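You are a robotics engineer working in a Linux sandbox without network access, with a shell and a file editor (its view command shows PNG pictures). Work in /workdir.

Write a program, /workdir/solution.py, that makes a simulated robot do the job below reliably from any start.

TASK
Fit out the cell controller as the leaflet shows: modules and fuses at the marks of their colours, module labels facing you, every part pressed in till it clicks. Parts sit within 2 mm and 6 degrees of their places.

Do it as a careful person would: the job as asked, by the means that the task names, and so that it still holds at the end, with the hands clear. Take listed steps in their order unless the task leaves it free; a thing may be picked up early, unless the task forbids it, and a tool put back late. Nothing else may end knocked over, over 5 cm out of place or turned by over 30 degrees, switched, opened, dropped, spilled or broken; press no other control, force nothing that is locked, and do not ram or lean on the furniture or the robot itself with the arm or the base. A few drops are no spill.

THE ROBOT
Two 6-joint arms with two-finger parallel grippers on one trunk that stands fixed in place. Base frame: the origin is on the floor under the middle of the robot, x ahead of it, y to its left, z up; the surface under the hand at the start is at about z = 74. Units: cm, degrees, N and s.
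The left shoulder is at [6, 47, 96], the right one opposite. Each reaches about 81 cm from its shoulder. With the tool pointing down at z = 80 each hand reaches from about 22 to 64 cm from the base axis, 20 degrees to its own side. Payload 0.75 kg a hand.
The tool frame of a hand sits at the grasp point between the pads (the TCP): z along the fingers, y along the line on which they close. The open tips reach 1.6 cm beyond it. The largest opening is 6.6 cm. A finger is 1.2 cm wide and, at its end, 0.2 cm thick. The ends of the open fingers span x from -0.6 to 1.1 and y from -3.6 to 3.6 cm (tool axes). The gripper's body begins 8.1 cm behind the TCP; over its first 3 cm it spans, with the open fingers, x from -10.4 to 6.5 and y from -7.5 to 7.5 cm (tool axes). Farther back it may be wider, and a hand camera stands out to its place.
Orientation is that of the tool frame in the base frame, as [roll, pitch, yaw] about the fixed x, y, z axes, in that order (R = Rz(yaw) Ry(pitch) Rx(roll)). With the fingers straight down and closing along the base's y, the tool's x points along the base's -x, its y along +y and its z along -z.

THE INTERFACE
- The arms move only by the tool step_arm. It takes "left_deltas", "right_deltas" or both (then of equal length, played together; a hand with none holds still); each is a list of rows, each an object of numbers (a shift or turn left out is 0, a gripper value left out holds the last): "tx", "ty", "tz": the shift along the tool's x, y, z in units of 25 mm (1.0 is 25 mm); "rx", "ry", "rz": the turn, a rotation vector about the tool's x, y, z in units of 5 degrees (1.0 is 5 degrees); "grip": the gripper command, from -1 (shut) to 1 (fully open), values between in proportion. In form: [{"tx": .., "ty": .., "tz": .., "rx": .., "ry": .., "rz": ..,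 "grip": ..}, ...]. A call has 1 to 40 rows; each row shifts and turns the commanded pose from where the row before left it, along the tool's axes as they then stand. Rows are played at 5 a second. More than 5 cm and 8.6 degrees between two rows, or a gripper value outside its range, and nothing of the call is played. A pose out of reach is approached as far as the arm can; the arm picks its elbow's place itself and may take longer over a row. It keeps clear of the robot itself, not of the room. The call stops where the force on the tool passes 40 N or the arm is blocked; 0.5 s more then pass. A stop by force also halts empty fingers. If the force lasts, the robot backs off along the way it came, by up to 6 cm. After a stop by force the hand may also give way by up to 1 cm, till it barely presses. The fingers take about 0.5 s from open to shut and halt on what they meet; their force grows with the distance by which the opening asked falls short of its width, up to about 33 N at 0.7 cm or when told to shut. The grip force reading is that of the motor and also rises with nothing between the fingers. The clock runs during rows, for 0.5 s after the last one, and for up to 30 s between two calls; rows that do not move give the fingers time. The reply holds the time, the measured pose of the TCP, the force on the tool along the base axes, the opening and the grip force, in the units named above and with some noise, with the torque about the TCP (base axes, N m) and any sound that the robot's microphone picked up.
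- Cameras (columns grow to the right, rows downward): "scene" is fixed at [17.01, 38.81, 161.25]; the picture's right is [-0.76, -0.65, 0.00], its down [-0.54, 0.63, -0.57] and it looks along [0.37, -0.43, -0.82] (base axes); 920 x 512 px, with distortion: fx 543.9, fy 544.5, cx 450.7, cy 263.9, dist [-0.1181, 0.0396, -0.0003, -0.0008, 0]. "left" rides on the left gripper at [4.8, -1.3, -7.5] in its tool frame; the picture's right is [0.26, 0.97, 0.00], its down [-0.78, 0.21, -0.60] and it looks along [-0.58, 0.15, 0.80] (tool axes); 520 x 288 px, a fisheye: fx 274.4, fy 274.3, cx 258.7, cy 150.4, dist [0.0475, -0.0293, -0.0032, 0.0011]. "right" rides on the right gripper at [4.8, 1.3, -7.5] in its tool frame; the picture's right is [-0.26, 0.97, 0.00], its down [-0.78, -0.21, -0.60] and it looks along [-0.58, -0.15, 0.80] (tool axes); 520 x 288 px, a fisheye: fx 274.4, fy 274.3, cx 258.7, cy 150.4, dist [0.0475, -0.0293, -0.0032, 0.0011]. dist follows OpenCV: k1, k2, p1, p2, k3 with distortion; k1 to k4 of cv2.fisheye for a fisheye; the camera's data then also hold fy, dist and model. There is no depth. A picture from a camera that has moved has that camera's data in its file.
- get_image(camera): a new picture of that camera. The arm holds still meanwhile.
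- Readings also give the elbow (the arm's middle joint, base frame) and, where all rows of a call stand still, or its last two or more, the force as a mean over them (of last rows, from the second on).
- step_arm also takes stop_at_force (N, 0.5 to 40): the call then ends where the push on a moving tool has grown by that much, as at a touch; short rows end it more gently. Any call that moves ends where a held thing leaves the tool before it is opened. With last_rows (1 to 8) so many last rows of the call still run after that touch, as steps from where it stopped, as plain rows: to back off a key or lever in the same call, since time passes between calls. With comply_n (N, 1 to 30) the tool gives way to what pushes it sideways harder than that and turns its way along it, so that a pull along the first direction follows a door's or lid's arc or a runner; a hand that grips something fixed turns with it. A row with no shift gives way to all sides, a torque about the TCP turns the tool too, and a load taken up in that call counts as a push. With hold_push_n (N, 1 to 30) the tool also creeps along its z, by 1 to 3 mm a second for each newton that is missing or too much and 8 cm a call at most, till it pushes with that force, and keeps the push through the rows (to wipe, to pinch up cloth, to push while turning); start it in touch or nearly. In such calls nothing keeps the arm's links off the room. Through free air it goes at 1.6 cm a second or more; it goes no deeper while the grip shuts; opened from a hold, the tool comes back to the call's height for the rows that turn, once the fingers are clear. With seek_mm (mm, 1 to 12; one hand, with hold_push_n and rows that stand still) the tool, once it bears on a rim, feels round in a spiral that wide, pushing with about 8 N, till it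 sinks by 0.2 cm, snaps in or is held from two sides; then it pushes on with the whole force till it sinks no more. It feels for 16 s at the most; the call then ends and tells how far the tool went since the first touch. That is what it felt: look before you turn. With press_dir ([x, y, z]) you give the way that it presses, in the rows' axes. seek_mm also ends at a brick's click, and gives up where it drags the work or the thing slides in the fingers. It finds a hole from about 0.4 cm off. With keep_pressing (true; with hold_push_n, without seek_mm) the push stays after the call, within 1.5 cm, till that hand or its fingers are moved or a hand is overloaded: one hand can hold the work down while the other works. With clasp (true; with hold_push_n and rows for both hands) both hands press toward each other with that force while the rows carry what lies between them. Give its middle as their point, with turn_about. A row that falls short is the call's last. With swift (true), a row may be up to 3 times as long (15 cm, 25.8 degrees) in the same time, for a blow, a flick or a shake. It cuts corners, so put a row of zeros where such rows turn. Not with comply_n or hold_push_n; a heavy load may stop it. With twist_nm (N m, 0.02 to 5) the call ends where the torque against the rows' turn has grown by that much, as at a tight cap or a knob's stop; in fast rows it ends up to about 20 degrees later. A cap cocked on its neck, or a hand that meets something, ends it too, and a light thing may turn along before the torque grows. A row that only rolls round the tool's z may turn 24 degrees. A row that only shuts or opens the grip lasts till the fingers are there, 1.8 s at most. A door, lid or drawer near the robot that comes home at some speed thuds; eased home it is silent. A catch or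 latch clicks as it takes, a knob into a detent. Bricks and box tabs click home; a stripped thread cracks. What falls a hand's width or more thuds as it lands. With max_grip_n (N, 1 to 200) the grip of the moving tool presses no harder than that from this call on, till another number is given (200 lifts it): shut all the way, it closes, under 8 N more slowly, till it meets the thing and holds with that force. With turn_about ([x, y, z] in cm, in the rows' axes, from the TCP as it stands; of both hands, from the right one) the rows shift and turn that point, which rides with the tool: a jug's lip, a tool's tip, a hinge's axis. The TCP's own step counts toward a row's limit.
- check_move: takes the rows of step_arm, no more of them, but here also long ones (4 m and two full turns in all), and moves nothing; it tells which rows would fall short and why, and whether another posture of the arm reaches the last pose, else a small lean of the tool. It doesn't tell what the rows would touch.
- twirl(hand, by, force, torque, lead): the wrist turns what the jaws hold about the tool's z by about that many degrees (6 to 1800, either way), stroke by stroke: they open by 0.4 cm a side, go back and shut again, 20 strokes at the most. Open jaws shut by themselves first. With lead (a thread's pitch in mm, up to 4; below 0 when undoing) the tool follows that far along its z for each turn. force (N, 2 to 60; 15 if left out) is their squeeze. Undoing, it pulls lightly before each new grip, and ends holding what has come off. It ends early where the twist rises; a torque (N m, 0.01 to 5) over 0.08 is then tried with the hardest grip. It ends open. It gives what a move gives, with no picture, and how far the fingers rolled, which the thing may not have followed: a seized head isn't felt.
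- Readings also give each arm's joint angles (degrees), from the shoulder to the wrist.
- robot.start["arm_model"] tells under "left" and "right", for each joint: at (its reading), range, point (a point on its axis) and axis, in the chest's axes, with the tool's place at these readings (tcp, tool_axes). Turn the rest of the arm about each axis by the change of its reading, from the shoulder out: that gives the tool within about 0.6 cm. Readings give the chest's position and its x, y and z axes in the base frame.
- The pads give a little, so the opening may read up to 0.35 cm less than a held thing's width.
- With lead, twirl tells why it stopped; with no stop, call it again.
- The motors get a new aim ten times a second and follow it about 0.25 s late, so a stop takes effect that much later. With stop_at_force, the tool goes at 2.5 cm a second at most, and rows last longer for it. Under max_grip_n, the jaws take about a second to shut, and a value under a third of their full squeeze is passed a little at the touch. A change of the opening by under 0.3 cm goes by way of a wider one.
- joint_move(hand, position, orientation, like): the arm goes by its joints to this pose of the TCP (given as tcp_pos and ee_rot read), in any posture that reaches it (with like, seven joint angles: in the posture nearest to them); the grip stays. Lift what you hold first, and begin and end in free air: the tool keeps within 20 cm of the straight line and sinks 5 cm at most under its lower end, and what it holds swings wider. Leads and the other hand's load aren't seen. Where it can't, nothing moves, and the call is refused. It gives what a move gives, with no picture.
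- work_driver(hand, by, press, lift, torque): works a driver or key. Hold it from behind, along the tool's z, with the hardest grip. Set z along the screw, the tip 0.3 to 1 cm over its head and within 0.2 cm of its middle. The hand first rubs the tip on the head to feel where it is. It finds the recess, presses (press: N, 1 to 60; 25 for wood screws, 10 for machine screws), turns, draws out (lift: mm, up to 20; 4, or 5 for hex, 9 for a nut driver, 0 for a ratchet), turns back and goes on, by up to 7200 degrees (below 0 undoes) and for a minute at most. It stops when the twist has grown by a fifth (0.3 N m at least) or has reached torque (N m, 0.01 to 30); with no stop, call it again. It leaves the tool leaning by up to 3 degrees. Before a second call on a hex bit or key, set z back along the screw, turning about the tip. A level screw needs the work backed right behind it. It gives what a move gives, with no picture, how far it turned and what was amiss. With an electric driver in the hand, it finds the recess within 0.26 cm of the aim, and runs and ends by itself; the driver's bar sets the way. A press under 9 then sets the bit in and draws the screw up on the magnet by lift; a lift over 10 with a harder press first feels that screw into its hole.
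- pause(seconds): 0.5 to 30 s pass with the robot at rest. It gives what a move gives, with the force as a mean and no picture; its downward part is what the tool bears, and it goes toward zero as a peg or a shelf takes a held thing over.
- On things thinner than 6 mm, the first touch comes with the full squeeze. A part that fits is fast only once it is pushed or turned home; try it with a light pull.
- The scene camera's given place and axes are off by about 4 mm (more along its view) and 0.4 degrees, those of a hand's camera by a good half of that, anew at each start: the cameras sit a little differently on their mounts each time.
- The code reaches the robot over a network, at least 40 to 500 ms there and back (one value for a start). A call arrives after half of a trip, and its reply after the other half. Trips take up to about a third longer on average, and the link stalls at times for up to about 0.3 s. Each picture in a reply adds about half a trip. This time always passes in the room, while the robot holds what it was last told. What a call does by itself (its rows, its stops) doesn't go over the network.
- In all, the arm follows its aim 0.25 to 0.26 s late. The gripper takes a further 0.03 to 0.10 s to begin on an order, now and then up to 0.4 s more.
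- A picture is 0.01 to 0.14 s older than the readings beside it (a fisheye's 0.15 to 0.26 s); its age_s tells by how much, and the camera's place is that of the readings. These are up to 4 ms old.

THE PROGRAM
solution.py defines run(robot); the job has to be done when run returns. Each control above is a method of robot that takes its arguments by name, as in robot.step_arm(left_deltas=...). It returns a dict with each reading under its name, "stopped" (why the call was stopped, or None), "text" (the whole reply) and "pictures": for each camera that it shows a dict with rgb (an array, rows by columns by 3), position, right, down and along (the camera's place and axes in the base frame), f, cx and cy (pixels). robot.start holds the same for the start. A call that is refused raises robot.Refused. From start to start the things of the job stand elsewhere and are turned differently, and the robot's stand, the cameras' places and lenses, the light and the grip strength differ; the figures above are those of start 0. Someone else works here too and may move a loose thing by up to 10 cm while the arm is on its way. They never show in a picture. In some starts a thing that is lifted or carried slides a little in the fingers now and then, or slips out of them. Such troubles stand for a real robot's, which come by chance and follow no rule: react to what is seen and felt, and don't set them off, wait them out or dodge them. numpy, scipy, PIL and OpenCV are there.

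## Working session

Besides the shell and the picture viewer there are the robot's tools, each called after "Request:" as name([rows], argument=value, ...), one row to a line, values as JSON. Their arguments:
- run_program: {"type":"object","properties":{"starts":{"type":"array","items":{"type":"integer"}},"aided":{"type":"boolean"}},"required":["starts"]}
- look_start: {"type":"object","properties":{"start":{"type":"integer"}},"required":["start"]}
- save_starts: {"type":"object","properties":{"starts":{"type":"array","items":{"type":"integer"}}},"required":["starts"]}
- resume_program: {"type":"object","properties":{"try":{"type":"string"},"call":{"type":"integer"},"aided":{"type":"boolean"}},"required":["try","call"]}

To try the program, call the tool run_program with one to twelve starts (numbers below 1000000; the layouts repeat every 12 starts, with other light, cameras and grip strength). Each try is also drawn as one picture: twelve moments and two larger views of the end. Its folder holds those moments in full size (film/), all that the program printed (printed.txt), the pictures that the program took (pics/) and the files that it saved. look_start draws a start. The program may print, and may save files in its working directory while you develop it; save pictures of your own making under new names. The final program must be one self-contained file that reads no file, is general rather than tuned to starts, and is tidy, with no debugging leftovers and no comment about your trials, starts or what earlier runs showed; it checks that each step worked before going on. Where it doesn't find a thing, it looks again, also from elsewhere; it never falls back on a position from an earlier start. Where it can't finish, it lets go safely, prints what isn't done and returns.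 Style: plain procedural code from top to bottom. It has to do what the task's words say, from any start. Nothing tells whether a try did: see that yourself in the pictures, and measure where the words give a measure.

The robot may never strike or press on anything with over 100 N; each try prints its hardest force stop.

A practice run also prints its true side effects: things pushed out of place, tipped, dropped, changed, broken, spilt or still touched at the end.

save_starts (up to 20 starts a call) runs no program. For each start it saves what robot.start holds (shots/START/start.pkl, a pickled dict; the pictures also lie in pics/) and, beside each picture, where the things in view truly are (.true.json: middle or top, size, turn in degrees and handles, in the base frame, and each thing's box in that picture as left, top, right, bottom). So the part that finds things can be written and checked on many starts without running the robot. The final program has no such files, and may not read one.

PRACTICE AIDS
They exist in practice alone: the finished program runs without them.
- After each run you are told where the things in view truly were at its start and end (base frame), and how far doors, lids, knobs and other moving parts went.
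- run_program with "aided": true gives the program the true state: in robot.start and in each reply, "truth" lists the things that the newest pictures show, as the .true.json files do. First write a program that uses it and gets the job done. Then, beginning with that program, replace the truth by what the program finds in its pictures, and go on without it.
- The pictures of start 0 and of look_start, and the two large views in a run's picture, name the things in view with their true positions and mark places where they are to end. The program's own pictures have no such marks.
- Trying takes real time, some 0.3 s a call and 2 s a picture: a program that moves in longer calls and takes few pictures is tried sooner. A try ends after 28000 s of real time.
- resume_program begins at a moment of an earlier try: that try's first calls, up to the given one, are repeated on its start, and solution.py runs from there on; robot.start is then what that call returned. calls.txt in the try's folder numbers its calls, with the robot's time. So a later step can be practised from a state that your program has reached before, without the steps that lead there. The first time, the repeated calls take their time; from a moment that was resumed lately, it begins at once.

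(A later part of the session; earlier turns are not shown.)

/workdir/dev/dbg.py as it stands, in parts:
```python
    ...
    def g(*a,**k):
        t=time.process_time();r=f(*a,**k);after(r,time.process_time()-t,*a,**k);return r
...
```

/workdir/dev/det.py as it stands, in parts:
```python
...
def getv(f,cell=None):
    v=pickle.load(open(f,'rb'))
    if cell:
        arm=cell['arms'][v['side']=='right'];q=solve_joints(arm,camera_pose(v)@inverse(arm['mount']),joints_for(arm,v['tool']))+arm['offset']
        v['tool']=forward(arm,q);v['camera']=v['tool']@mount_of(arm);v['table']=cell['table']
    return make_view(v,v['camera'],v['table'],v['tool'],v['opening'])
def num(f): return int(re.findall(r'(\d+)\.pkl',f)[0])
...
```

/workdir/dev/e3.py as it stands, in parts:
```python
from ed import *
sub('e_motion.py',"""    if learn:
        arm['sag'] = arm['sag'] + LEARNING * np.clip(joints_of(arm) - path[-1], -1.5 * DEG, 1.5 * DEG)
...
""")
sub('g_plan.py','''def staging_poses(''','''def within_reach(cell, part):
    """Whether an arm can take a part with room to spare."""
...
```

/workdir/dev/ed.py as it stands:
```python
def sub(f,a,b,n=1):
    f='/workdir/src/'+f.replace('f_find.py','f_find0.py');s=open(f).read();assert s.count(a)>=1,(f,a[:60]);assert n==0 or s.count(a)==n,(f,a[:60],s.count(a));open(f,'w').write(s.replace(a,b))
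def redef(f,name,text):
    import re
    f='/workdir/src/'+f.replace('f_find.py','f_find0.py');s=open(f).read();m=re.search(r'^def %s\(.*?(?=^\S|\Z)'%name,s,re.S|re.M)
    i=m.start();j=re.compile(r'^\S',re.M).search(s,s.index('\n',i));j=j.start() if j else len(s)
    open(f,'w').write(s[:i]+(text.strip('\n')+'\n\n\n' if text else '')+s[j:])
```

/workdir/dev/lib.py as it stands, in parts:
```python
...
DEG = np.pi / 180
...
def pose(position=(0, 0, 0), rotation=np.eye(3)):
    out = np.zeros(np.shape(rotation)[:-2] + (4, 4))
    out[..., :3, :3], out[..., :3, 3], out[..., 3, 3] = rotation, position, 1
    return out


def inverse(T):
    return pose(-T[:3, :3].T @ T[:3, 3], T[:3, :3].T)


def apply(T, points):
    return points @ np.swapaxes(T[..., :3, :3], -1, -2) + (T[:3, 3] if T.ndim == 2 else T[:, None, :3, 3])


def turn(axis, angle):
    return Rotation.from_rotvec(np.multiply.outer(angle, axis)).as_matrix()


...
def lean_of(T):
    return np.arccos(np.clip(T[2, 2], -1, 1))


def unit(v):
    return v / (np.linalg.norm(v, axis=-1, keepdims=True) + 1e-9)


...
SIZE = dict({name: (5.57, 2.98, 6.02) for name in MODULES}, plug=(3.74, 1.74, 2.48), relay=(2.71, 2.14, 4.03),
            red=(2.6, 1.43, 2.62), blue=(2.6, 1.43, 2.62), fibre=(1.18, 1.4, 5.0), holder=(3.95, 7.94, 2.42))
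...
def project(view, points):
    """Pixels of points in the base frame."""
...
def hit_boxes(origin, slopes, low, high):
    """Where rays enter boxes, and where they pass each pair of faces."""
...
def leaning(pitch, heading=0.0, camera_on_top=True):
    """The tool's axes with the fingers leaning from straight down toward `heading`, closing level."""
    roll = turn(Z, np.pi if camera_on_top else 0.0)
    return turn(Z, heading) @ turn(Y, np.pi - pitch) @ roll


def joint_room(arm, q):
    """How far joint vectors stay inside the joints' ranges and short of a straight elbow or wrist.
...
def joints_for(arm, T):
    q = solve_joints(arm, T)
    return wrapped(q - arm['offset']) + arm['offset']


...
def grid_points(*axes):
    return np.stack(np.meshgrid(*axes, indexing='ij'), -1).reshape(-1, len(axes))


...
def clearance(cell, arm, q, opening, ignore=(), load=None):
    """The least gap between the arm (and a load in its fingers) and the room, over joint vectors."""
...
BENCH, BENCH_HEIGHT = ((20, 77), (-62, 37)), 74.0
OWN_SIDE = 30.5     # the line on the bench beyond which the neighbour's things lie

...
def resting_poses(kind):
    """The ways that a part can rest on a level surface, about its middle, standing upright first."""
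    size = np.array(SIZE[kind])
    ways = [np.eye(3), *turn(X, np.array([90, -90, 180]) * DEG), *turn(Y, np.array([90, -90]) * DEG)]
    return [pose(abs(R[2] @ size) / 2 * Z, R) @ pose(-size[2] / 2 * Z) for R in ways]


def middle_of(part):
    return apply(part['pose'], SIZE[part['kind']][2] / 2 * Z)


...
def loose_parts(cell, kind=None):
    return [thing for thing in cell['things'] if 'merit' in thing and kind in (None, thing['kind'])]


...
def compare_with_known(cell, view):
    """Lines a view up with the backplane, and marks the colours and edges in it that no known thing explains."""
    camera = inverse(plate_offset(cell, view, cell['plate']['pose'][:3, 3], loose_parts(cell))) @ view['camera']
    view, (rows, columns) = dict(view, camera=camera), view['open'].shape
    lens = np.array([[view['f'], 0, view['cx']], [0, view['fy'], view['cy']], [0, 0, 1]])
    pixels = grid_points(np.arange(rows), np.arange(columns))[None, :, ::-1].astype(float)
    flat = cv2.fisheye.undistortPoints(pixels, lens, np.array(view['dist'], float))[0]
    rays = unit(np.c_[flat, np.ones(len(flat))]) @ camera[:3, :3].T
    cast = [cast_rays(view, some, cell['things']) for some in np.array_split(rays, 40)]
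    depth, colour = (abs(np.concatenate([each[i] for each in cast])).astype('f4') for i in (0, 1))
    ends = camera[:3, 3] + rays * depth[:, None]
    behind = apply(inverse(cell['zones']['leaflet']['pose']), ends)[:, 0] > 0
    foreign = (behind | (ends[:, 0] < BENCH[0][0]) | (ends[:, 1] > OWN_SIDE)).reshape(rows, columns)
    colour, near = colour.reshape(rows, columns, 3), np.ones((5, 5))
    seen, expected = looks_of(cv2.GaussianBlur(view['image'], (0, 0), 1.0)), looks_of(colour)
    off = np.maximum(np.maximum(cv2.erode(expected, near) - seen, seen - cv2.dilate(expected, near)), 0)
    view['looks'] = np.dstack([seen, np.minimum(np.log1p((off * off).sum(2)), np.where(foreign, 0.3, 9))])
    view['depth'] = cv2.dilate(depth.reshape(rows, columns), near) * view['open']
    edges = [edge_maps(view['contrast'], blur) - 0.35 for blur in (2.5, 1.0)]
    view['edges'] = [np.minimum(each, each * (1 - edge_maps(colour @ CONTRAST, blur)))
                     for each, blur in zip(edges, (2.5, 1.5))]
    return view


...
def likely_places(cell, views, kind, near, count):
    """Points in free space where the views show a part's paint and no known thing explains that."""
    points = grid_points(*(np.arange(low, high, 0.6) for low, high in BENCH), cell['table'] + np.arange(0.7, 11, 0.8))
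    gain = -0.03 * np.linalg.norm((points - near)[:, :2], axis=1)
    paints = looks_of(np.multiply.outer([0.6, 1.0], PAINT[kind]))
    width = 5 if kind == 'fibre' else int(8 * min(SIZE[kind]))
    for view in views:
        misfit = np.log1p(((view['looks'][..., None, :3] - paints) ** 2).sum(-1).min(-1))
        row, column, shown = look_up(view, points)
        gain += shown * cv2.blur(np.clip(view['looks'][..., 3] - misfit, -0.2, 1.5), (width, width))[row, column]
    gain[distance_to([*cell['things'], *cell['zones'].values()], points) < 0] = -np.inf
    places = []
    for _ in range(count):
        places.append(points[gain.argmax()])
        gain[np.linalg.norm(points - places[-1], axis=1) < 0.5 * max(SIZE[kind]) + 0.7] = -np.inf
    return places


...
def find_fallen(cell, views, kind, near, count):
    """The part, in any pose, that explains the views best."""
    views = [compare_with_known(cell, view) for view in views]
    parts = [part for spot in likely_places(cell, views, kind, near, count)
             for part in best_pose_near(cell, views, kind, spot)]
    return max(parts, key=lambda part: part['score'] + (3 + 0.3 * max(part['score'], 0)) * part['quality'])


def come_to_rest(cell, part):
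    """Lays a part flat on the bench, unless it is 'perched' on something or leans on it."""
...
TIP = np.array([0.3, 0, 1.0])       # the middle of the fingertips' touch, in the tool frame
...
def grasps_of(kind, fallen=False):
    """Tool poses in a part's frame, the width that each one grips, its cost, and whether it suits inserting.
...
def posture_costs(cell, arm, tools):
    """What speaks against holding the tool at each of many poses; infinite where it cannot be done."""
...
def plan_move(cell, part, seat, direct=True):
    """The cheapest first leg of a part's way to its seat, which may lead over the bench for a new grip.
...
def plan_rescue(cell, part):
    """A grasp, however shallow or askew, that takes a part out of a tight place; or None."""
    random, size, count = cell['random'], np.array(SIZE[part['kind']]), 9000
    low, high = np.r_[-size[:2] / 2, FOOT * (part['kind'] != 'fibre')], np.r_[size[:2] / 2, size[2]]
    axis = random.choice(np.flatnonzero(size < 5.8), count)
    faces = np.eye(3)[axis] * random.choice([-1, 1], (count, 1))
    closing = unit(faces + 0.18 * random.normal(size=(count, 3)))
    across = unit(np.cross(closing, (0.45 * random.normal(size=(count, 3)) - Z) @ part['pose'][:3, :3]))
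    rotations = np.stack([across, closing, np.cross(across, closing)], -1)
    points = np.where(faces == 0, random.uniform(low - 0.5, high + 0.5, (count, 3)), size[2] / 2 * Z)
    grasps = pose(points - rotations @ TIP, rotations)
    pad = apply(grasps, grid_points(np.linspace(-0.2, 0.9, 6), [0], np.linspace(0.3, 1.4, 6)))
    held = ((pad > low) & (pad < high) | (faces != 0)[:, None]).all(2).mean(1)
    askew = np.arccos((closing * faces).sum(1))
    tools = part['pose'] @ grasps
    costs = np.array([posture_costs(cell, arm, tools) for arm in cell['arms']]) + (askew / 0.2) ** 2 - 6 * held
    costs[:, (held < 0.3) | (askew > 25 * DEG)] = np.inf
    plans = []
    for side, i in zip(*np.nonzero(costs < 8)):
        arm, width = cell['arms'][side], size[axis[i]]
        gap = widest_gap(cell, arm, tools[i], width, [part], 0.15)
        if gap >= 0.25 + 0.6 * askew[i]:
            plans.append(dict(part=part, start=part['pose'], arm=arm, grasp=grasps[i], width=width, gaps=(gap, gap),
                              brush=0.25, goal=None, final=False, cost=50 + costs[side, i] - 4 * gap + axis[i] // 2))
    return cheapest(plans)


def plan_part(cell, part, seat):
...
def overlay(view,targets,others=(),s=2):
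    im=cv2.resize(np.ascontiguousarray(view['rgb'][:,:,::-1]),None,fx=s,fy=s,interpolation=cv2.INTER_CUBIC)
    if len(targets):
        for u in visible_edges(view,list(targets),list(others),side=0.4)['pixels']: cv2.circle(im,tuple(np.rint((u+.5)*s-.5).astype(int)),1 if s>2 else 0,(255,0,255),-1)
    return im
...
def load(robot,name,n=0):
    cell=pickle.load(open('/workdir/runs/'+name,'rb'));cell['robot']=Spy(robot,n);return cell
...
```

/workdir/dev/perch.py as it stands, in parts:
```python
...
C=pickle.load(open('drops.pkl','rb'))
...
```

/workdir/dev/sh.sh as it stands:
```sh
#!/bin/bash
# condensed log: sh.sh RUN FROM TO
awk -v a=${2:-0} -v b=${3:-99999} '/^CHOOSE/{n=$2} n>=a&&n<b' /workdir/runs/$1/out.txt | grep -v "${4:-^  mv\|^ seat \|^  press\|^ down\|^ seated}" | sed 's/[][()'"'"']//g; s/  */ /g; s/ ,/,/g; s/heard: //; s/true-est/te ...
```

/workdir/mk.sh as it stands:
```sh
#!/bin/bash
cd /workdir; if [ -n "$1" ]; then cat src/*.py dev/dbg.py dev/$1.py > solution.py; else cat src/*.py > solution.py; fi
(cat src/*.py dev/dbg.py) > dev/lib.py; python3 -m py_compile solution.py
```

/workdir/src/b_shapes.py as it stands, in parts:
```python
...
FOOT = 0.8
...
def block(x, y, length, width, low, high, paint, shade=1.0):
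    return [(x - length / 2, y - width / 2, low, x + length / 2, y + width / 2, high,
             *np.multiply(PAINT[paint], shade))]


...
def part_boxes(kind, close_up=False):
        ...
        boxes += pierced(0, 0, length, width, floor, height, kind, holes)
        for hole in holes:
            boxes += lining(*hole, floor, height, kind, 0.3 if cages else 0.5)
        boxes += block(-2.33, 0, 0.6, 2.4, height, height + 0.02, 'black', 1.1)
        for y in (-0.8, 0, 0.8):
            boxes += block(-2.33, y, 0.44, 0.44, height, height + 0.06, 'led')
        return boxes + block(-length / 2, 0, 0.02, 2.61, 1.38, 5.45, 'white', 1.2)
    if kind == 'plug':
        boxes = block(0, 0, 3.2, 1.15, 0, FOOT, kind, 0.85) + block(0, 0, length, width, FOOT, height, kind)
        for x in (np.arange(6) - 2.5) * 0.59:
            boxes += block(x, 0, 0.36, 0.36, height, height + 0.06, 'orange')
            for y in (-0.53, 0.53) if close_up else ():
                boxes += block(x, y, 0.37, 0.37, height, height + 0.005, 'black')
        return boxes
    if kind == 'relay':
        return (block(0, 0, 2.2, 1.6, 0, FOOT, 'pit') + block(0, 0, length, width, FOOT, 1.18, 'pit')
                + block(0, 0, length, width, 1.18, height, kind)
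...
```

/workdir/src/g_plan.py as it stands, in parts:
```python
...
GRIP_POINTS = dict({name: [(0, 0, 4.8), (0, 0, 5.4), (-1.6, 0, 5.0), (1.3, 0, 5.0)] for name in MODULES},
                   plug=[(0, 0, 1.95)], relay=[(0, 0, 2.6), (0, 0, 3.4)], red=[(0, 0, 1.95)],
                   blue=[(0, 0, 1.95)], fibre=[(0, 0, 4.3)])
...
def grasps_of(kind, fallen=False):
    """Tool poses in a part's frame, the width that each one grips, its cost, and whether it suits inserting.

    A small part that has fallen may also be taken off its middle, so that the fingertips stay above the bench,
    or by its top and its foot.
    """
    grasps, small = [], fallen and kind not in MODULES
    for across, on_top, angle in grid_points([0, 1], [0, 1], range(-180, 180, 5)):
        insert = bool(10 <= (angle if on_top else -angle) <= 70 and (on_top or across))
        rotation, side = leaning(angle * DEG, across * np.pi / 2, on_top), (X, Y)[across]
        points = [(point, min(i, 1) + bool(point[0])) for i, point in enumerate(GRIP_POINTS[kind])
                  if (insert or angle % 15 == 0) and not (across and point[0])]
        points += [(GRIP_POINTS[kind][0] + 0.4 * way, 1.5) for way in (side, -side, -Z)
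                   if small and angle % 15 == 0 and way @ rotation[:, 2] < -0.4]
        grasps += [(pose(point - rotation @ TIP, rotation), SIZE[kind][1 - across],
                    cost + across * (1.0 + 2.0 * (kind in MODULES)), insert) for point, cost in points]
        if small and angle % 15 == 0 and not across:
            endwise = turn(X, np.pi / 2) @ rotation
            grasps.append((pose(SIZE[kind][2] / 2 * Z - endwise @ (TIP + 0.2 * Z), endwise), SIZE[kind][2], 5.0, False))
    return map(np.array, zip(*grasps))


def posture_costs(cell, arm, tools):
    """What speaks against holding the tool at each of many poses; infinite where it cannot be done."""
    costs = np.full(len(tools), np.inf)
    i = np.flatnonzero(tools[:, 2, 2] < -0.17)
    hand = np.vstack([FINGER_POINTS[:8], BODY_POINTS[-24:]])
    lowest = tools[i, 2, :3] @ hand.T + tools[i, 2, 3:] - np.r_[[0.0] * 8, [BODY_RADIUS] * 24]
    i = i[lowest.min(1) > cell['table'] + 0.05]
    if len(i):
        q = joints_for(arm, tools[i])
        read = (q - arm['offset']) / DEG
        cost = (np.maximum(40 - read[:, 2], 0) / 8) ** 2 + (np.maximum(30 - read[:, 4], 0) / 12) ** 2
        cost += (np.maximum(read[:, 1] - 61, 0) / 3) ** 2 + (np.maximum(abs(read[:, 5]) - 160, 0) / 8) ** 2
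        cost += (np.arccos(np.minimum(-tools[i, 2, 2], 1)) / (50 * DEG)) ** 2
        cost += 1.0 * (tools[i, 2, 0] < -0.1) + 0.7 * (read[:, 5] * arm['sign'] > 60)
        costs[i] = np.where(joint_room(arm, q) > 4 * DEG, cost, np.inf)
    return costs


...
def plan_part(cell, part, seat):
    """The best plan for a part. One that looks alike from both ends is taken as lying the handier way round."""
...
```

```bash
cd /workdir/dev; export OMP_NUM_THREADS=1 OPENBLAS_NUM_THREADS=1; cat > t.py <<'EOF'
from det import *
import lib
cell=pickle.load(open('/workdir/runs/026_start52/cell750.pkl','rb'));part=loose_parts(cell,'plug')[0];job=cell['jobs'][10]
wg=lib.widest_gap;L=[]
def w2(cell,arm,tool,width,ign,brush=0): r=wg(cell,arm,tool,width,ign,brush);L.append((r,width,apply(tool,TIP),tool[:3,2],clearance(cell,arm,joints_for(arm,tool),width+.6,ign)));return r
lib.widest_gap=w2
t=time.time();print(plan_move(cell,part,cell['plate']['pose']@job['seat']) is None,time.time()-t,len(L))
for l in L[:10]+L[100:110]+L[-10:]: print(l)
ims=[]
for n in (753,766,776):
    f=min(glob.glob('/workdir/runs/026_start52/v*.pkl'),key=lambda f:abs(num(f)-n));v=getv(f)
    im=overlay(v,[],[],4);u=(project(v,middle_of(part))*4).astype(int);ims.append(im[max(0,u[1]-200):,u[0]-200:u[0]+200][:400])
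cv2.imwrite('/workdir/v/a.png',np.hstack(ims))
EOF
rm -f ../v/a.png; python3 t.py
```

```text
True 2.4865517616271973 383
(0.0, np.float64(1.74), array([34.35,  9.18, 75.19]), array([-0.43,  0.25, -0.87]), np.float64(0.09791679714936663))
(np.float64(1.0), np.float64(1.74), array([36.19, -6.13, 76.13]), array([-0.  , -0.87, -0.5 ]), np.float64(0.5836551984287098))
(np.float64(1.0), np.float64(1.74), array([36.19, -6.53, 76.13]), array([ 0.  ,  0.71, -0.71]), np.float64(0.9419223496926179))
(np.float64(1.0), np.float64(1.74), array([ 59.13, -14.97,  82.83]), array([ 0.71,  0.  , -0.71]), np.float64(0.24795759911842108))
(np.float64(1.0), np.float64(1.74), array([34.35,  9.18, 75.19]), array([-0.22,  0.13, -0.97]), np.float64(0.2145810903719365))
(0.0, np.float64(1.74), array([36.19, -6.13, 76.13]), array([-0.  , -0.97, -0.26]), np.float64(-2.0358153264762877))
(0.0, np.float64(1.74), array([34.19, -3.13, 76.13]), array([-0.  , -0.97, -0.26]), np.float64(-2.035815326476245))
(np.float64(1.0), np.float64(1.74), array([34.19, -3.53, 76.13]), array([ 0.  ,  0.71, -0.71]), np.float64(0.9419223496926463))
(0.0, np.float64(1.74), array([36.17,  5.87, 76.13]), array([-0.  , -0.97, -0.26]), np.float64(-2.035815326476231))
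(np.float64(1.0), np.float64(1.74), array([36.17,  5.47, 76.13]), array([ 0.  ,  0.77, -0.64]), np.float64(0.932357926794154))
(np.float64(1.0), np.float64(1.74), array([34.16,  9.18, 75.19]), array([ 0.,  0., -1.]), np.float64(0.3800000000000381))
(0.0, np.float64(1.74), array([34.16,  9.18, 75.19]), array([-0.43, -0.25, -0.87]), np.float64(0.09791679714936663))
(np.float64(1.0), np.float64(1.74), array([36.17,  6.18, 75.19]), array([ 0.,  0., -1.]), np.float64(0.3800000000000239))
(0.0, np.float64(1.74), array([36.17,  6.18, 75.19]), array([-0.43, -0.25, -0.87]), np.float64(0.09791679714935242))
(np.float64(1.0), np.float64(1.74), array([34.19, -2.82, 75.19]), array([-0.,  0., -1.]), np.float64(0.37999999999999545))
(0.0, np.float64(1.74), array([34.19, -2.82, 75.19]), array([ 0.43, -0.25, -0.87]), np.float64(-0.3182897181104337))
(np.float64(1.0), np.float64(1.74), array([36.19, -5.82, 75.19]), array([ 0.22, -0.13, -0.97]), np.float64(0.21458109037187967))
(0.0, np.float64(1.74), array([36.19, -5.82, 75.19]), array([ 0.43, -0.25, -0.87]), np.float64(0.097916797149324))
(np.float64(1.0), np.float64(1.74), array([34.16,  9.18, 75.19]), array([ 0., -0., -1.]), np.float64(0.38000000000000966))
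(0.0, np.float64(1.74), array([34.16,  9.18, 75.19]), array([-0.43,  0.25, -0.87]), np.float64(0.09791679714935242))
(0.0, np.float64(1.74), array([36.19, -5.82, 75.19]), array([ 0.43,  0.25, -0.87]), np.float64(0.09791679714935242))
(0.0, np.float64(1.74), array([ 34.21, -14.82,  75.19]), array([-0.25,  0.43, -0.87]), np.float64(0.09791679714933821))
(0.0, np.float64(1.74), array([ 34.21, -14.82,  75.19]), array([ 0.  ,  0.5 , -0.87]), np.float64(0.09791679714935242))
(0.0, np.float64(1.74), array([ 34.21, -14.82,  75.19]), array([ 0.25, -0.43, -0.87]), np.float64(0.097916797149324))
(0.0, np.float64(1.74), array([34.16,  9.18, 75.19]), array([ 0.5 ,  0.  , -0.87]), np.float64(-1.415241669716798))
(0.0, np.float64(1.74), array([34.19, -2.82, 75.19]), array([-0.5 , -0.  , -0.87]), np.float64(0.097916797149324))
(0.0, np.float64(1.74), array([ 34.37, -15.09,  76.13]), array([ 0.48, -0.84, -0.26]), np.float64(-2.0358153264762877))
(np.float64(1.0), np.float64(1.74), array([ 34.57, -15.44,  76.13]), array([-0.35,  0.61, -0.71]), np.float64(0.9419223496926747))
(0.0, np.float64(1.74), array([36.46, -5.97, 76.13]), array([ 0.84, -0.48, -0.26]), np.float64(-5.037704025615721))
(0.0, np.float64(1.74), array([ 34.21, -14.82,  75.19]), array([-0.  , -0.5 , -0.87]), np.float64(0.097916797149324))
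```

View /workdir/v/a.png

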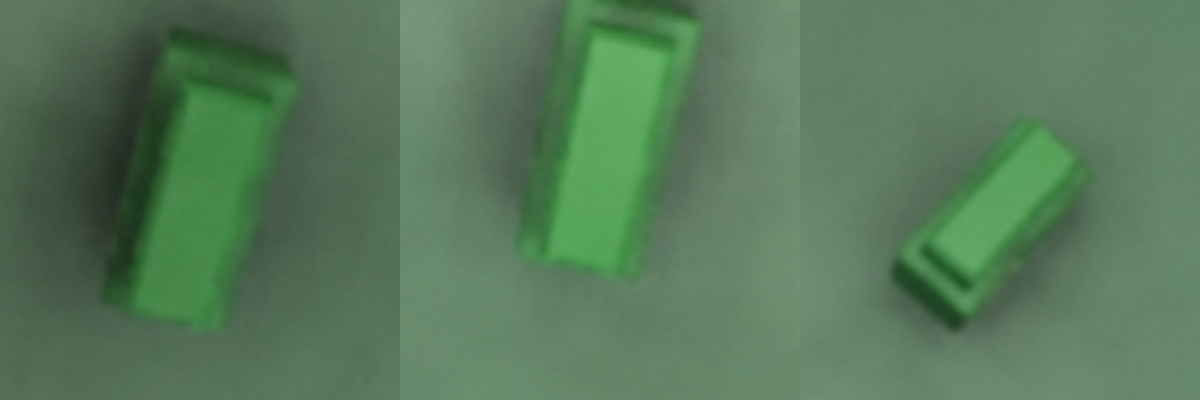

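```bash
cd /workdir/dev; cat > e1.py <<'EOF'
from ed import *
sub('g_plan.py',"""        points += [(GRIP_POINTS[kind][0] + 0.4 * way, 1.5) for way in (side, -side, -Z)
                   if small and angle % 15 == 0 and way @ rotation[:, 2] < -0.4]""","""        points += [(GRIP_POINTS[kind][0] + step, 1.5) for step in (0.4 * side, -0.4 * side, -0.4 * Z, -0.8 * Z)
                   if small and angle % 15 == 0 and unit(step) @ rotation[:, 2] < -0.4]""")
sub('g_plan.py',"cell['table'] + 0.05]","cell['table'] + 0.12]")
sub('b_shapes.py',"block(0, 0, 3.2, 1.15, 0, FOOT, kind, 0.85)","block(0, 0, 3.2, 1.15, 0, FOOT, kind)")
EOF
python3 e1.py; cd ..; ./mk.sh tr; cd dev; export OMP_NUM_THREADS=1 OPENBLAS_NUM_THREADS=1; cat > rests.py <<'EOF'
from det import *
def one(a):
    ji,r,seed=a;rng=np.random.default_rng(seed*100+ji*10+r)
    cell=pickle.load(open('/workdir/runs/026_start52/cell750.pkl','rb'));job=cell['jobs'][ji];kind=job['kind'];P_=cell['plate']['pose']
    cell['things']=[cell['plate']]+[dict(kind=j['kind'],pose=P_@j['seat']) for j in cell['jobs'][:ji]]
    xy=[(36,rng.uniform(-30,20)),(rng.uniform(40,62),rng.uniform(14,26)),(rng.uniform(40,64),rng.uniform(-40,-25))][seed%3]
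    part=dict(kind=kind,pose=pose([*xy,cell['table']],turn(Z,rng.uniform(0,6.28)))@resting_poses(kind)[r],merit=1);cell['things'].append(part)
    t=time.time();p=plan_part(cell,part,P_@job['seat'])
    return kind,r,np.round(xy),'None' if p is None else 'RESCUE' if p['goal'] is None else round(p['cost']),round(time.time()-t)
if __name__=='__main__':
    R=Pool(2).map(one,[(j,r,s) for j in (2,6,10,12,15) for r in range(1,6) for s in range(3)],1)
    for i in range(0,len(R),3): print(R[i][:2],[(x[3],x[4]) if isinstance(x[3],int) else x[2:] for x in R[i:i+3]])
EOF
time python3 rests.py
```

```text
('input', 1) [(15, 0), (15, 0), (15, 0)]
('input', 2) [(11, 0), (16, 0), (12, 0)]
('input', 3) [(22, 1), (15, 0), (15, 0)]
('input', 4) [(7, 0), (12, 0), (6, 0)]
('input', 5) [(12, 0), (12, 0), (12, 0)]
('fibre', 1) [(13, 0), (25, 1), (13, 0)]
('fibre', 2) [(13, 0), (14, 0), (14, 0)]
('fibre', 3) [(array([36., -2.]), 'RESCUE', 17), (array([41., 21.]), 'RESCUE', 12), (array([ 54., -35.]), 'RESCUE', 11)]
('fibre', 4) [(10, 0), (13, 1), (10, 0)]
('fibre', 5) [(13, 1), (10, 0), (8, 0)]
('plug', 1) [(7, 0), (11, 0), (6, 0)]
('plug', 2) [(6, 0), (11, 0), (7, 0)]
('plug', 3) [(14, 0), (15, 0), (14, 0)]
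('plug', 4) [(3, 0), (10, 0), (3, 0)]
('plug', 5) [(3, 0), (9, 0), (4, 0)]
('relay', 1) [(10, 1), (9, 1), (8, 1)]
('relay', 2) [(8, 1), (8, 1), (9, 1)]
('relay', 3) [(12, 0), (12, 0), (12, 1)]
('relay', 4) [(10, 1), (3, 0), (3, 0)]
('relay', 5) [(3, 0), (4, 0), (3, 0)]
('blue', 1) [(12, 1), (19, 1), (10, 0)]
('blue', 2) [(10, 0), (19, 3), (10, 0)]
('blue', 3) [(14, 0), (14, 0), (16, 0)]
('blue', 4) [(10, 0), (9, 0), (9, 1)]
('blue', 5) [(4, 0), (9, 0), (4, 0)]
real	0m37.000s
user	1m12.364s
sys	0m0.426s
```

```bash
cd /workdir; dev/sh.sh 026_start50 660 950 "^  mv\|^ seat \|^  press\|^ seated" | cut -c1-160 | head -24; ls runs/026_start50/film | tail -3; rm -f v/a.png; python3 -c "
import cv2,numpy as np,glob
f=sorted(glob.glob('runs/026_start50/film/*'));g=sorted(glob.glob('runs/026_start59/film/*'))
a=cv2.imread(f[-1]);b=cv2.imread(g[-1]);print(a.shape);im=np.vstack([a,b]);s=1000/im.shape[1];cv2.imwrite('v/a.png',cv2.resize(im,None,fx=s,fy=s,interpolation=cv2.INTER_AREA))"
```

```text
CHOOSE 663 1635.5 17:51 relay 3 0.1 relay, right, True, 10, 2.14, 1., 1., 0., 0., 2.6, 61.04, -39.09, 74.06, 50.84, -5.59, 75.65, 0.9
 spot 666 True 60.95 -39.05 74.01 22.2 0.0
 pick 672 True 2.09 0.15 -0. 2.67
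DROP 673 relay 60.83 -32.48 85.57
 # 674 thud
RECOVER 674
 examine 689 False 5 guess 53.68 -63.91 82.88 4.1 0.58 False
SEARCH 766 relay 87 True 
CHOOSE 766 1924.1 17:57 relay 3 0.0 None
 examine 779 False 4 guess 53.92 -62.6 85.13 4.3 0.57 False
SEARCH 854 relay 88 True 
CHOOSE 854 2166.8 18:02 relay 3 0.0 None
 examine 868 False 5 guess 53.52 -62.84 83.98 4.4 0.52 False
SEARCH 944 relay 90 True 
CHOOSE 944 2425.4 18:07 relay 3 0.0 None
CHOOSE 944 2425.4 18:07 relay 3 0.0 None
CHOOSE 944 2425.4 18:07 relay 3 0.0 None
CHOOSE 944 2425.4 18:07 relay 3 0.0 None
CHOOSE 944 2425.4 18:07 relay 3 0.0 None
CHOOSE 944 2425.4 18:07 relay 3 0.0 None
CHOOSE 944 2425.4 18:07 relay 3 0.0 None
CHOOSE 944 2425.4 18:07 relay 3 0.0 None
CHOOSE 944 2425.4 18:07 relay 3 0.0 None
CHOOSE 944 2425.4 18:07 relay 3 0.0 None
09_1648s.png
10_2148s.png
11_2598s.png
(400, 640, 3)
```

View /workdir/v/a.png

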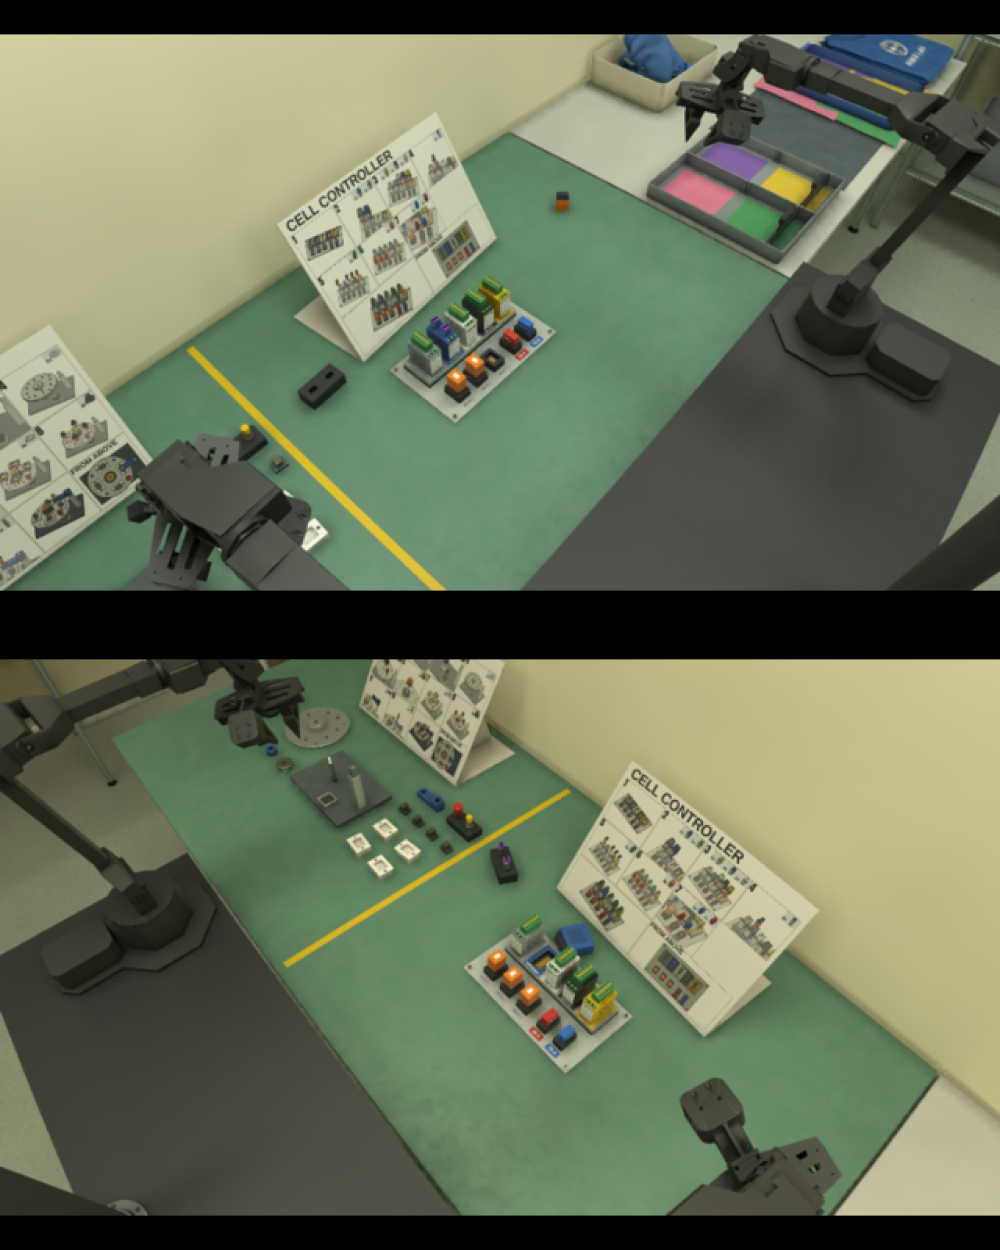

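```bash
cd /workdir/dev; cat > e1.py <<'EOF'
from ed import *
sub('g_plan.py',"""        points += [(GRIP_POINTS[kind][0] + step, 1.5) for step in (0.4 * side, -0.4 * side, -0.4 * Z, -0.8 * Z)
                   if small and angle % 15 == 0 and unit(step) @ rotation[:, 2] < -0.4]""","""        steps = [step for step in (0.4 * side, -0.4 * side, -0.4 * Z, -0.8 * Z)
                 if small and angle % 15 == 0 and unit(step) @ rotation[:, 2] < -0.4]
        if len(steps) == 3:
            steps.append(steps[0] + steps[2])
        points += [(GRIP_POINTS[kind][0] + step, 1.5) for step in steps]""")
sub('f_findfallen.py',"""    ends = camera[:3, 3] + rays * depth[:, None]
    behind = apply(inverse(cell['zones']['leaflet']['pose']), ends)[:, 0] > 0
    foreign = (behind | (ends[:, 0] < BENCH[0][0]) | (ends[:, 1] > OWN_SIDE)).reshape(rows, columns)
""","""    ends, leaflet = camera[:3, 3] + rays * depth[:, None], cell['zones']['leaflet']
    start, slopes = apply(inverse(leaflet['pose']), camera[:3, 3]), 1 / (rays @ leaflet['pose'][:3, :3] + 1e-9)
    on_leaflet = hit_boxes(start, slopes, *leaflet['solids'].reshape(2, 3))[0][:, 0] < depth
    foreign = (on_leaflet | ((ends[:, :2] < MAT[0]) | (ends[:, :2] > MAT[1])).any(1)).reshape(rows, columns)
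""")
sub('f_findfallen.py',"""grid_points(*(np.arange(low, high, 0.6) for low, high in BENCH), cell['table'] + np.arange(0.7, 11, 0.8))""","""grid_points(*(np.arange(low, high, 0.6) for low, high in MAT.T), cell['table'] + np.arange(0.7, 11, 0.8))""")
sub('e_motion.py',"""OWN_SIDE = 30.5     # the line on the bench beyond which the neighbour's things lie""","""MAT = np.array([[20, -58], [78, 30.5]])     # the corners of this job's part of the bench""")
EOF
python3 e1.py; cd ..; ./mk.sh tr; cd dev; export OMP_NUM_THREADS=1 OPENBLAS_NUM_THREADS=1; cat > t.py <<'EOF'
from det import *
import lib
cell=pickle.load(open('/workdir/runs/026_start50/cell766.pkl','rb'));F=sorted(glob.glob('/workdir/runs/026_start50/v*.pkl'),key=num);F=[f for f in F if 674<num(f)<=766]
print([num(f) for f in F])
for i in (0,6,9,12):
    p=find_fallen(cell,[getv(f) for f in F[i:i+3]],'relay',cell['last_place'],3);print(i,middle_of(p),p['score'],p['quality'])
cell=pickle.load(open('/workdir/runs/026_start59/cell183.pkl','rb'));part=loose_parts(cell,'network')[0];print(part['pose'],part['perched'],apply(inverse(cell['plate']['pose']),cell['zones']['leaflet']['pose'][:3,3]))
g,w,c,ins=grasps_of('network',True);tools=part['pose']@g
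for arm in cell['arms']:
    pc=posture_costs(cell,arm,tools);print(np.isfinite(pc).sum())
    q=joints_for(arm,tools);jr=joint_room(arm,q)/DEG
    for i in np.argsort(-jr*(tools[:,2,2]<-.17))[:6]: print(w[i],tools[i,:3,2],apply(tools[i],TIP),jr[i].round(1),((q[i]-arm['offset'])/DEG).round(),clearance(cell,arm,q[i],w[i]+.6,[part]))
EOF
python3 t.py
```

```text
[678, 680, 682, 684, 686, 689, 692, 694, 696, 698, 700, 702, 704, 706, 708, 712, 714, 716, 718, 720, 722, 724, 726, 728, 731, 733, 735, 737, 739, 741, 743, 745, 747, 750, 752, 754, 756, 758, 760, 762, 764, 766]
0 [ 69.82 -49.38  75.43] 3.9781146728157024 1.0
6 [ 61.1  -32.84  75.45] 0.0 0.0
9 [ 64.04 -33.58  85.18] 0.0 0.0
12 [ 69.78 -49.49  75.99] 21.437615293659622 0.9726027397260274
[[-0.44 -0.08  0.89 63.66]
 [-0.9   0.01 -0.44 -0.59]
 [ 0.03 -1.   -0.07 75.64]
 [ 0.    0.    0.    1.  ]] True [11.5  0.   0. ]
0
2.98 [ 0.32 -0.95 -0.03] [67.95 -2.7  75.29] -23.5 [ -29.   97.   11. -107.   45. -164.] -5.1288435966832235
2.98 [ 0.75 -0.66 -0.06] [68.84 -1.36 75.23] -24.2 [ -37.   97.   11. -163.   15. -113.] -5.589565454694023
2.98 [ 0.75 -0.66 -0.06] [68.49 -2.97 75.24] -24.0 [ -38.   97.   11. -168.   15. -109.] -5.1257947179649985
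2.98 [ 0.75 -0.66 -0.06] [67.95 -2.7  75.29] -24.1 [ -38.   97.   11. -169.   15. -108.] -5.257104599360721
2.98 [ 0.56 -0.83 -0.05] [67.56 -3.96 75.31] -23.9 [ -34.   97.   11. -124.   26. -151.] -4.9249531861630995
2.98 [ 0.56 -0.83 -0.05] [68.84 -1.36 75.23] -24.1 [ -31.   97.   11. -120.   29. -153.] -5.0964282352351
0
2.98 [ 0.32 -0.95 -0.03] [67.95 -2.7  75.29] -19.0 [  48.   92.   11.  -79.  121. -167.] -0.4355288286952653
2.98 [ 0.75 -0.66 -0.06] [68.84 -1.36 75.23] -20.0 [  51.   93.   11.  -84.   93. -167.] -1.6689341877341581
2.98 [ 0.75 -0.66 -0.06] [68.49 -2.97 75.24] -20.3 [  50.   93.   11.  -84.   93. -167.] -1.7503582590878382
2.98 [ 0.75 -0.66 -0.06] [67.95 -2.7  75.29] -20.3 [  51.   93.   11.  -84.   93. -167.] -1.7580411941332046
2.98 [ 0.56 -0.83 -0.05] [67.56 -3.96 75.31] -19.7 [  50.   93.   11.  -81.  107. -167.] -1.216507045389597
2.98 [ 0.56 -0.83 -0.05] [68.84 -1.36 75.23] -19.3 [  50.   92.   11.  -81.  107. -168.] -0.789414499556023
```

```bash
cd /workdir/dev; export OMP_NUM_THREADS=1 OPENBLAS_NUM_THREADS=1; cat > t.py <<'EOF'
from det import *
cell=pickle.load(open('/workdir/runs/026_start59/cell183.pkl','rb'))
for arm in cell['arms']:
  for y in (-2,):
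    for z in (75,76.5):
      out=[]
      for x in (62,64,65,66,67,68):
        tip=np.array([x,y,z]);h=np.arctan2(*(tip-arm['shoulder'])[1::-1])
        R=[(joint_room(arm,joints_for(arm,pose(tip-r@TIP,r)))/DEG,p) for p in range(20,81,5) for r in [leaning(p*DEG,h)]]
        out.append((x,round(max(R)[0],1),max(R)[1]))
      print(arm['side'],y,z,out)
print(arm['bend']/DEG,arm['upper'],arm['fore'],arm['hand'])
EOF
python3 t.py | sed 's/np.float64//g'
```

```text
left -2 75 [(62, (-1.2), 55), (64, (-3.0), 55), (65, (-4.8), 60), (66, (-6.9), 20), (67, (-6.9), 20), (68, (-6.9), 20)]
left -2 76.5 [(62, (-1.2), 55), (64, (-1.2), 55), (65, (-2.3), 60), (66, (-5.2), 70), (67, (-6.2), 20), (68, (-6.2), 20)]
right -2 75 [(62, (-3.3), 60), (64, (-3.3), 80), (65, (-3.3), 80), (66, (-3.3), 70), (67, (-3.3), 70), (68, (-4.3), 60)]
right -2 76.5 [(62, (-3.3), 60), (64, (-3.3), 80), (65, (-3.3), 80), (66, (-3.3), 70), (67, (-3.3), 70), (68, (-3.3), 70)]
11.223754845442873 30.581662806328893 30.005039576711113 19.974255931072875
```

```bash
cd /workdir/dev; export OMP_NUM_THREADS=1 OPENBLAS_NUM_THREADS=1; cat > t.py <<'EOF'
from det import *
cell=pickle.load(open('/workdir/runs/026_start59/cell183.pkl','rb'))
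for arm in cell['arms']:
  for y in (-2,):
    for z in (75,76.5):
      out=[]
      for x in (62,64,65,66,67,68):
        tip=np.array([x,y,z]);h=np.arctan2(*(tip-arm['shoulder'])[1::-1])
        R=[(joint_room(arm,joints_for(arm,pose(tip-r@TIP,r)))/DEG,p) for p in range(20,81,5) for r in [leaning(p*DEG,h)@turn(Z,.5)]]
        out.append((x,round(max(R)[0],1),max(R)[1]))
      print(arm['side'],y,z,out)
EOF
python3 t.py | sed 's/np.float64//g'
```

```text
left -2 75 [(62, (0.9), 50), (64, (-3.0), 55), (65, (-4.8), 60), (66, (-6.9), 20), (67, (-6.9), 20), (68, (-6.9), 20)]
left -2 76.5 [(62, (3.0), 50), (64, (-0.6), 55), (65, (-2.3), 60), (66, (-5.2), 70), (67, (-6.2), 20), (68, (-6.2), 20)]
right -2 75 [(62, (7.1), 45), (64, (4.3), 50), (65, (1.8), 50), (66, (0.6), 55), (67, (-2.3), 55), (68, (-4.3), 60)]
right -2 76.5 [(62, (9.0), 45), (64, (6.3), 50), (65, (3.9), 50), (66, (2.8), 55), (67, (0.0), 55), (68, (-1.8), 60)]
```

```bash
cd /workdir/dev; cat > e1.py <<'EOF'
from ed import *
sub('g_plan.py',"""    across = unit(np.cross(closing, (0.45 * random.normal(size=(count, 3)) - Z) @ part['pose'][:3, :3]))
""","""    outward = unit((middle_of(part) - [arm['shoulder'] for arm in cell['arms']]) * [1, 1, 0])
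    approach = 0.45 * random.normal(size=(count, 3)) - Z + random.choice([*outward, 0 * Z], count)
    across = unit(np.cross(closing, approach @ part['pose'][:3, :3]))
""")
sub('g_plan.py',"np.array(SIZE[part['kind']]), 9000","np.array(SIZE[part['kind']]), 20000")
sub('g_plan.py',"""    for side, i in zip(*np.nonzero(costs < 8)):
        arm,""","""    for index in np.argsort(costs, axis=None)[:min(2000, np.isfinite(costs).sum())]:
        side, i = divmod(index, count)
        arm,""")
sub('g_plan.py',"""axis[i] // 2))
""","""axis[i] // 2))
        if len(plans) > 60:
            break
""")
EOF
python3 e1.py; cd ..; ./mk.sh tr; cd dev; export OMP_NUM_THREADS=1 OPENBLAS_NUM_THREADS=1; cat pf.py | head -30; cat > t.py <<'EOF'
from det import *
import lib
cell=pickle.load(open('/workdir/runs/026_start59/cell183.pkl','rb'));part=loose_parts(cell,'network')[0]
wg=lib.widest_gap;L=[]
def w2(cell,arm,tool,width,ign,brush=0): r=wg(cell,arm,tool,width,ign,brush);L.append((r,width,apply(tool,TIP),tool[:3,2],clearance(cell,arm,joints_for(arm,tool),width+.6,ign)));return r
lib.widest_gap=w2
for i in range(3):
    L.clear();t=time.time();p=plan_rescue(cell,part);print(p and (p['cost'],p['gaps'],p['width'],apply(p['grasp'],TIP)),time.time()-t,len(L))
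for l in sorted(L,key=lambda l:-l[-1])[:5]: print(l)
EOF
python3 t.py
```

```text
from perch import *
R=pickle.load(open('perch.pkl','rb'))
def one(i):
    c=C[i];cell=pickle.load(open(c['cell'],'rb'));good=R[i][1] or R[i][0][:1]
    for a in cell['arms']: a['held']=None
    part=dict(good[0]);come_to_rest(cell,part);cell['things'].append(part);cell['tried']=[];k=c['kind']
    nth=sum(C[j]['run']==c['run'] and C[j]['kind']==k for j in range(i));job=[j for j in cell['jobs'] if j['kind']==k];job=job[min(nth,len(job)-1)]
    seat=cell['plate']['pose']@job['seat'];t=time.time();out=[];T=part['pose']
    for spin in (0,np.pi)[:1 if k in MODULES else 2]:
        part['pose']=T@pose(rotation=turn(Z,spin));p=plan_move(cell,part,seat,not part['perched']) or plan_rescue(cell,part)
        out.append(p and f"legs {p['legs']} cost {p['cost']:.0f} {p['arm']['side'][0]} w{p['width']:.1f} gap {p['gaps'][0]:.2f} pitch {np.arccos(min(1,-(part['pose']@p['grasp'])[2,2]))/DEG:.0f} to {-1 if p['goal'] is None else lean_of(p['goal'])/DEG:.0f}")
    print(i,k,'perched' if part['perched'] else 'bench',f"t{lean_of(T)/DEG:.0f}",apply(inverse(cell['plate']['pose']),middle_of(part)).round(1),out,f'{time.time()-t:.0f}s',flush=True)
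if __name__=='__main__': Pool(2).map(one,list(map(int,sys.argv[1:])) or range(len(C)),1)
None 0.09009718894958496 9
None 0.08411073684692383 13
None 0.09369301795959473 16
(0.0, np.float64(2.98), array([64.47, -1.87, 75.57]), array([ 0.77,  0.46, -0.44]), np.float64(-1.2721020608342632))
(0.0, np.float64(2.98), array([64.  , -2.96, 75.6 ]), array([ 0.75,  0.49, -0.43]), np.float64(-1.3754972575715732))
(0.0, np.float64(2.98), array([63.82, -3.22, 75.62]), array([ 0.58,  0.7 , -0.41]), np.float64(-1.7201765590474087))
(0.0, np.float64(2.98), array([64.53, -4.24, 75.55]), array([ 0.63,  0.67, -0.4 ]), np.float64(-1.7458595134443926))
(0.0, np.float64(2.98), array([65.06, -3.53, 75.52]), array([ 0.65,  0.65, -0.39]), np.float64(-1.78167210832938))
```

```bash
cd /workdir/dev; export OMP_NUM_THREADS=1 OPENBLAS_NUM_THREADS=1; cat > pf.py <<'EOF'
from perch import *
R=pickle.load(open('perch.pkl','rb'))
def one(i):
    c=C[i];cell=pickle.load(open(c['cell'],'rb'));good=R[i][1] or R[i][0][:1]
    for a in cell['arms']: a['held']=None
    part=dict(good[0]);come_to_rest(cell,part);cell['things'].append(part);cell['random']=np.random.default_rng(0);k=c['kind']
    nth=sum(C[j]['run']==c['run'] and C[j]['kind']==k for j in range(i));job=[j for j in cell['jobs'] if j['kind']==k];job=job[min(nth,len(job)-1)]
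    t=time.time();p=plan_part(cell,part,cell['plate']['pose']@job['seat'])
    if not p or p['goal'] is None or time.time()-t>8:
        print(i,k,'perched' if part['perched'] else 'bench',f"t{lean_of(part['pose'])/DEG:.0f}",apply(inverse(cell['plate']['pose']),middle_of(part)).round(1),p and f"cost {p['cost']:.0f} {p['arm']['side'][0]} w{p['width']:.1f} gap {p['gaps'][0]:.2f} pitch {np.arccos(min(1,-(p['start']@p['grasp'])[2,2]))/DEG:.0f}",f'{time.time()-t:.0f}s',flush=True)
if __name__=='__main__': Pool(2).map(one,list(map(int,sys.argv[1:])) or range(len(C)),1)
EOF
time python3 pf.py
```

```text
0 fibre perched t86 [-3.8  7.   1.1] None 4s
3 plug perched t123 [3.9 2.  8. ] cost 44 r w3.7 gap 1.00 pitch 36 4s
12 fibre perched t83 [-0.9 -2.2  0.8] None 2s
16 plug perched t116 [-1.  -6.5  2.3] cost 42 r w3.7 gap 1.00 pitch 18 5s
20 red perched t90 [-5.2 -7.3  1.8] cost 41 r w2.6 gap 1.00 pitch 3 3s
23 fibre perched t86 [-2.8  2.   1. ] None 3s
22 fibre perched t137 [-1.8  5.4  2.2] cost 41 l w1.4 gap 1.00 pitch 36 5s
31 red perched t89 [-1.2 -6.8  2. ] cost 42 r w2.6 gap 1.00 pitch 29 3s
35 plug perched t129 [3.9 7.2 8. ] cost 45 l w3.7 gap 1.00 pitch 57 4s
44 network perched t19 [3.4 5.3 4.8] cost 45 l w5.6 gap 0.51 pitch 50 3s
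50 red perched t88 [-1.6 -2.6  1.7] cost 43 r w1.4 gap 0.30 pitch 16 4s
53 network bench t180 [13.4 -2.3  3. ] cost 45 r w5.6 gap 0.51 pitch 49 1s
61 fibre perched t127 [-1.1  5.4  1.5] cost 49 l w1.2 gap 0.45 pitch 37 5s
real	0m54.512s
user	1m42.300s
sys	0m1.192s
```

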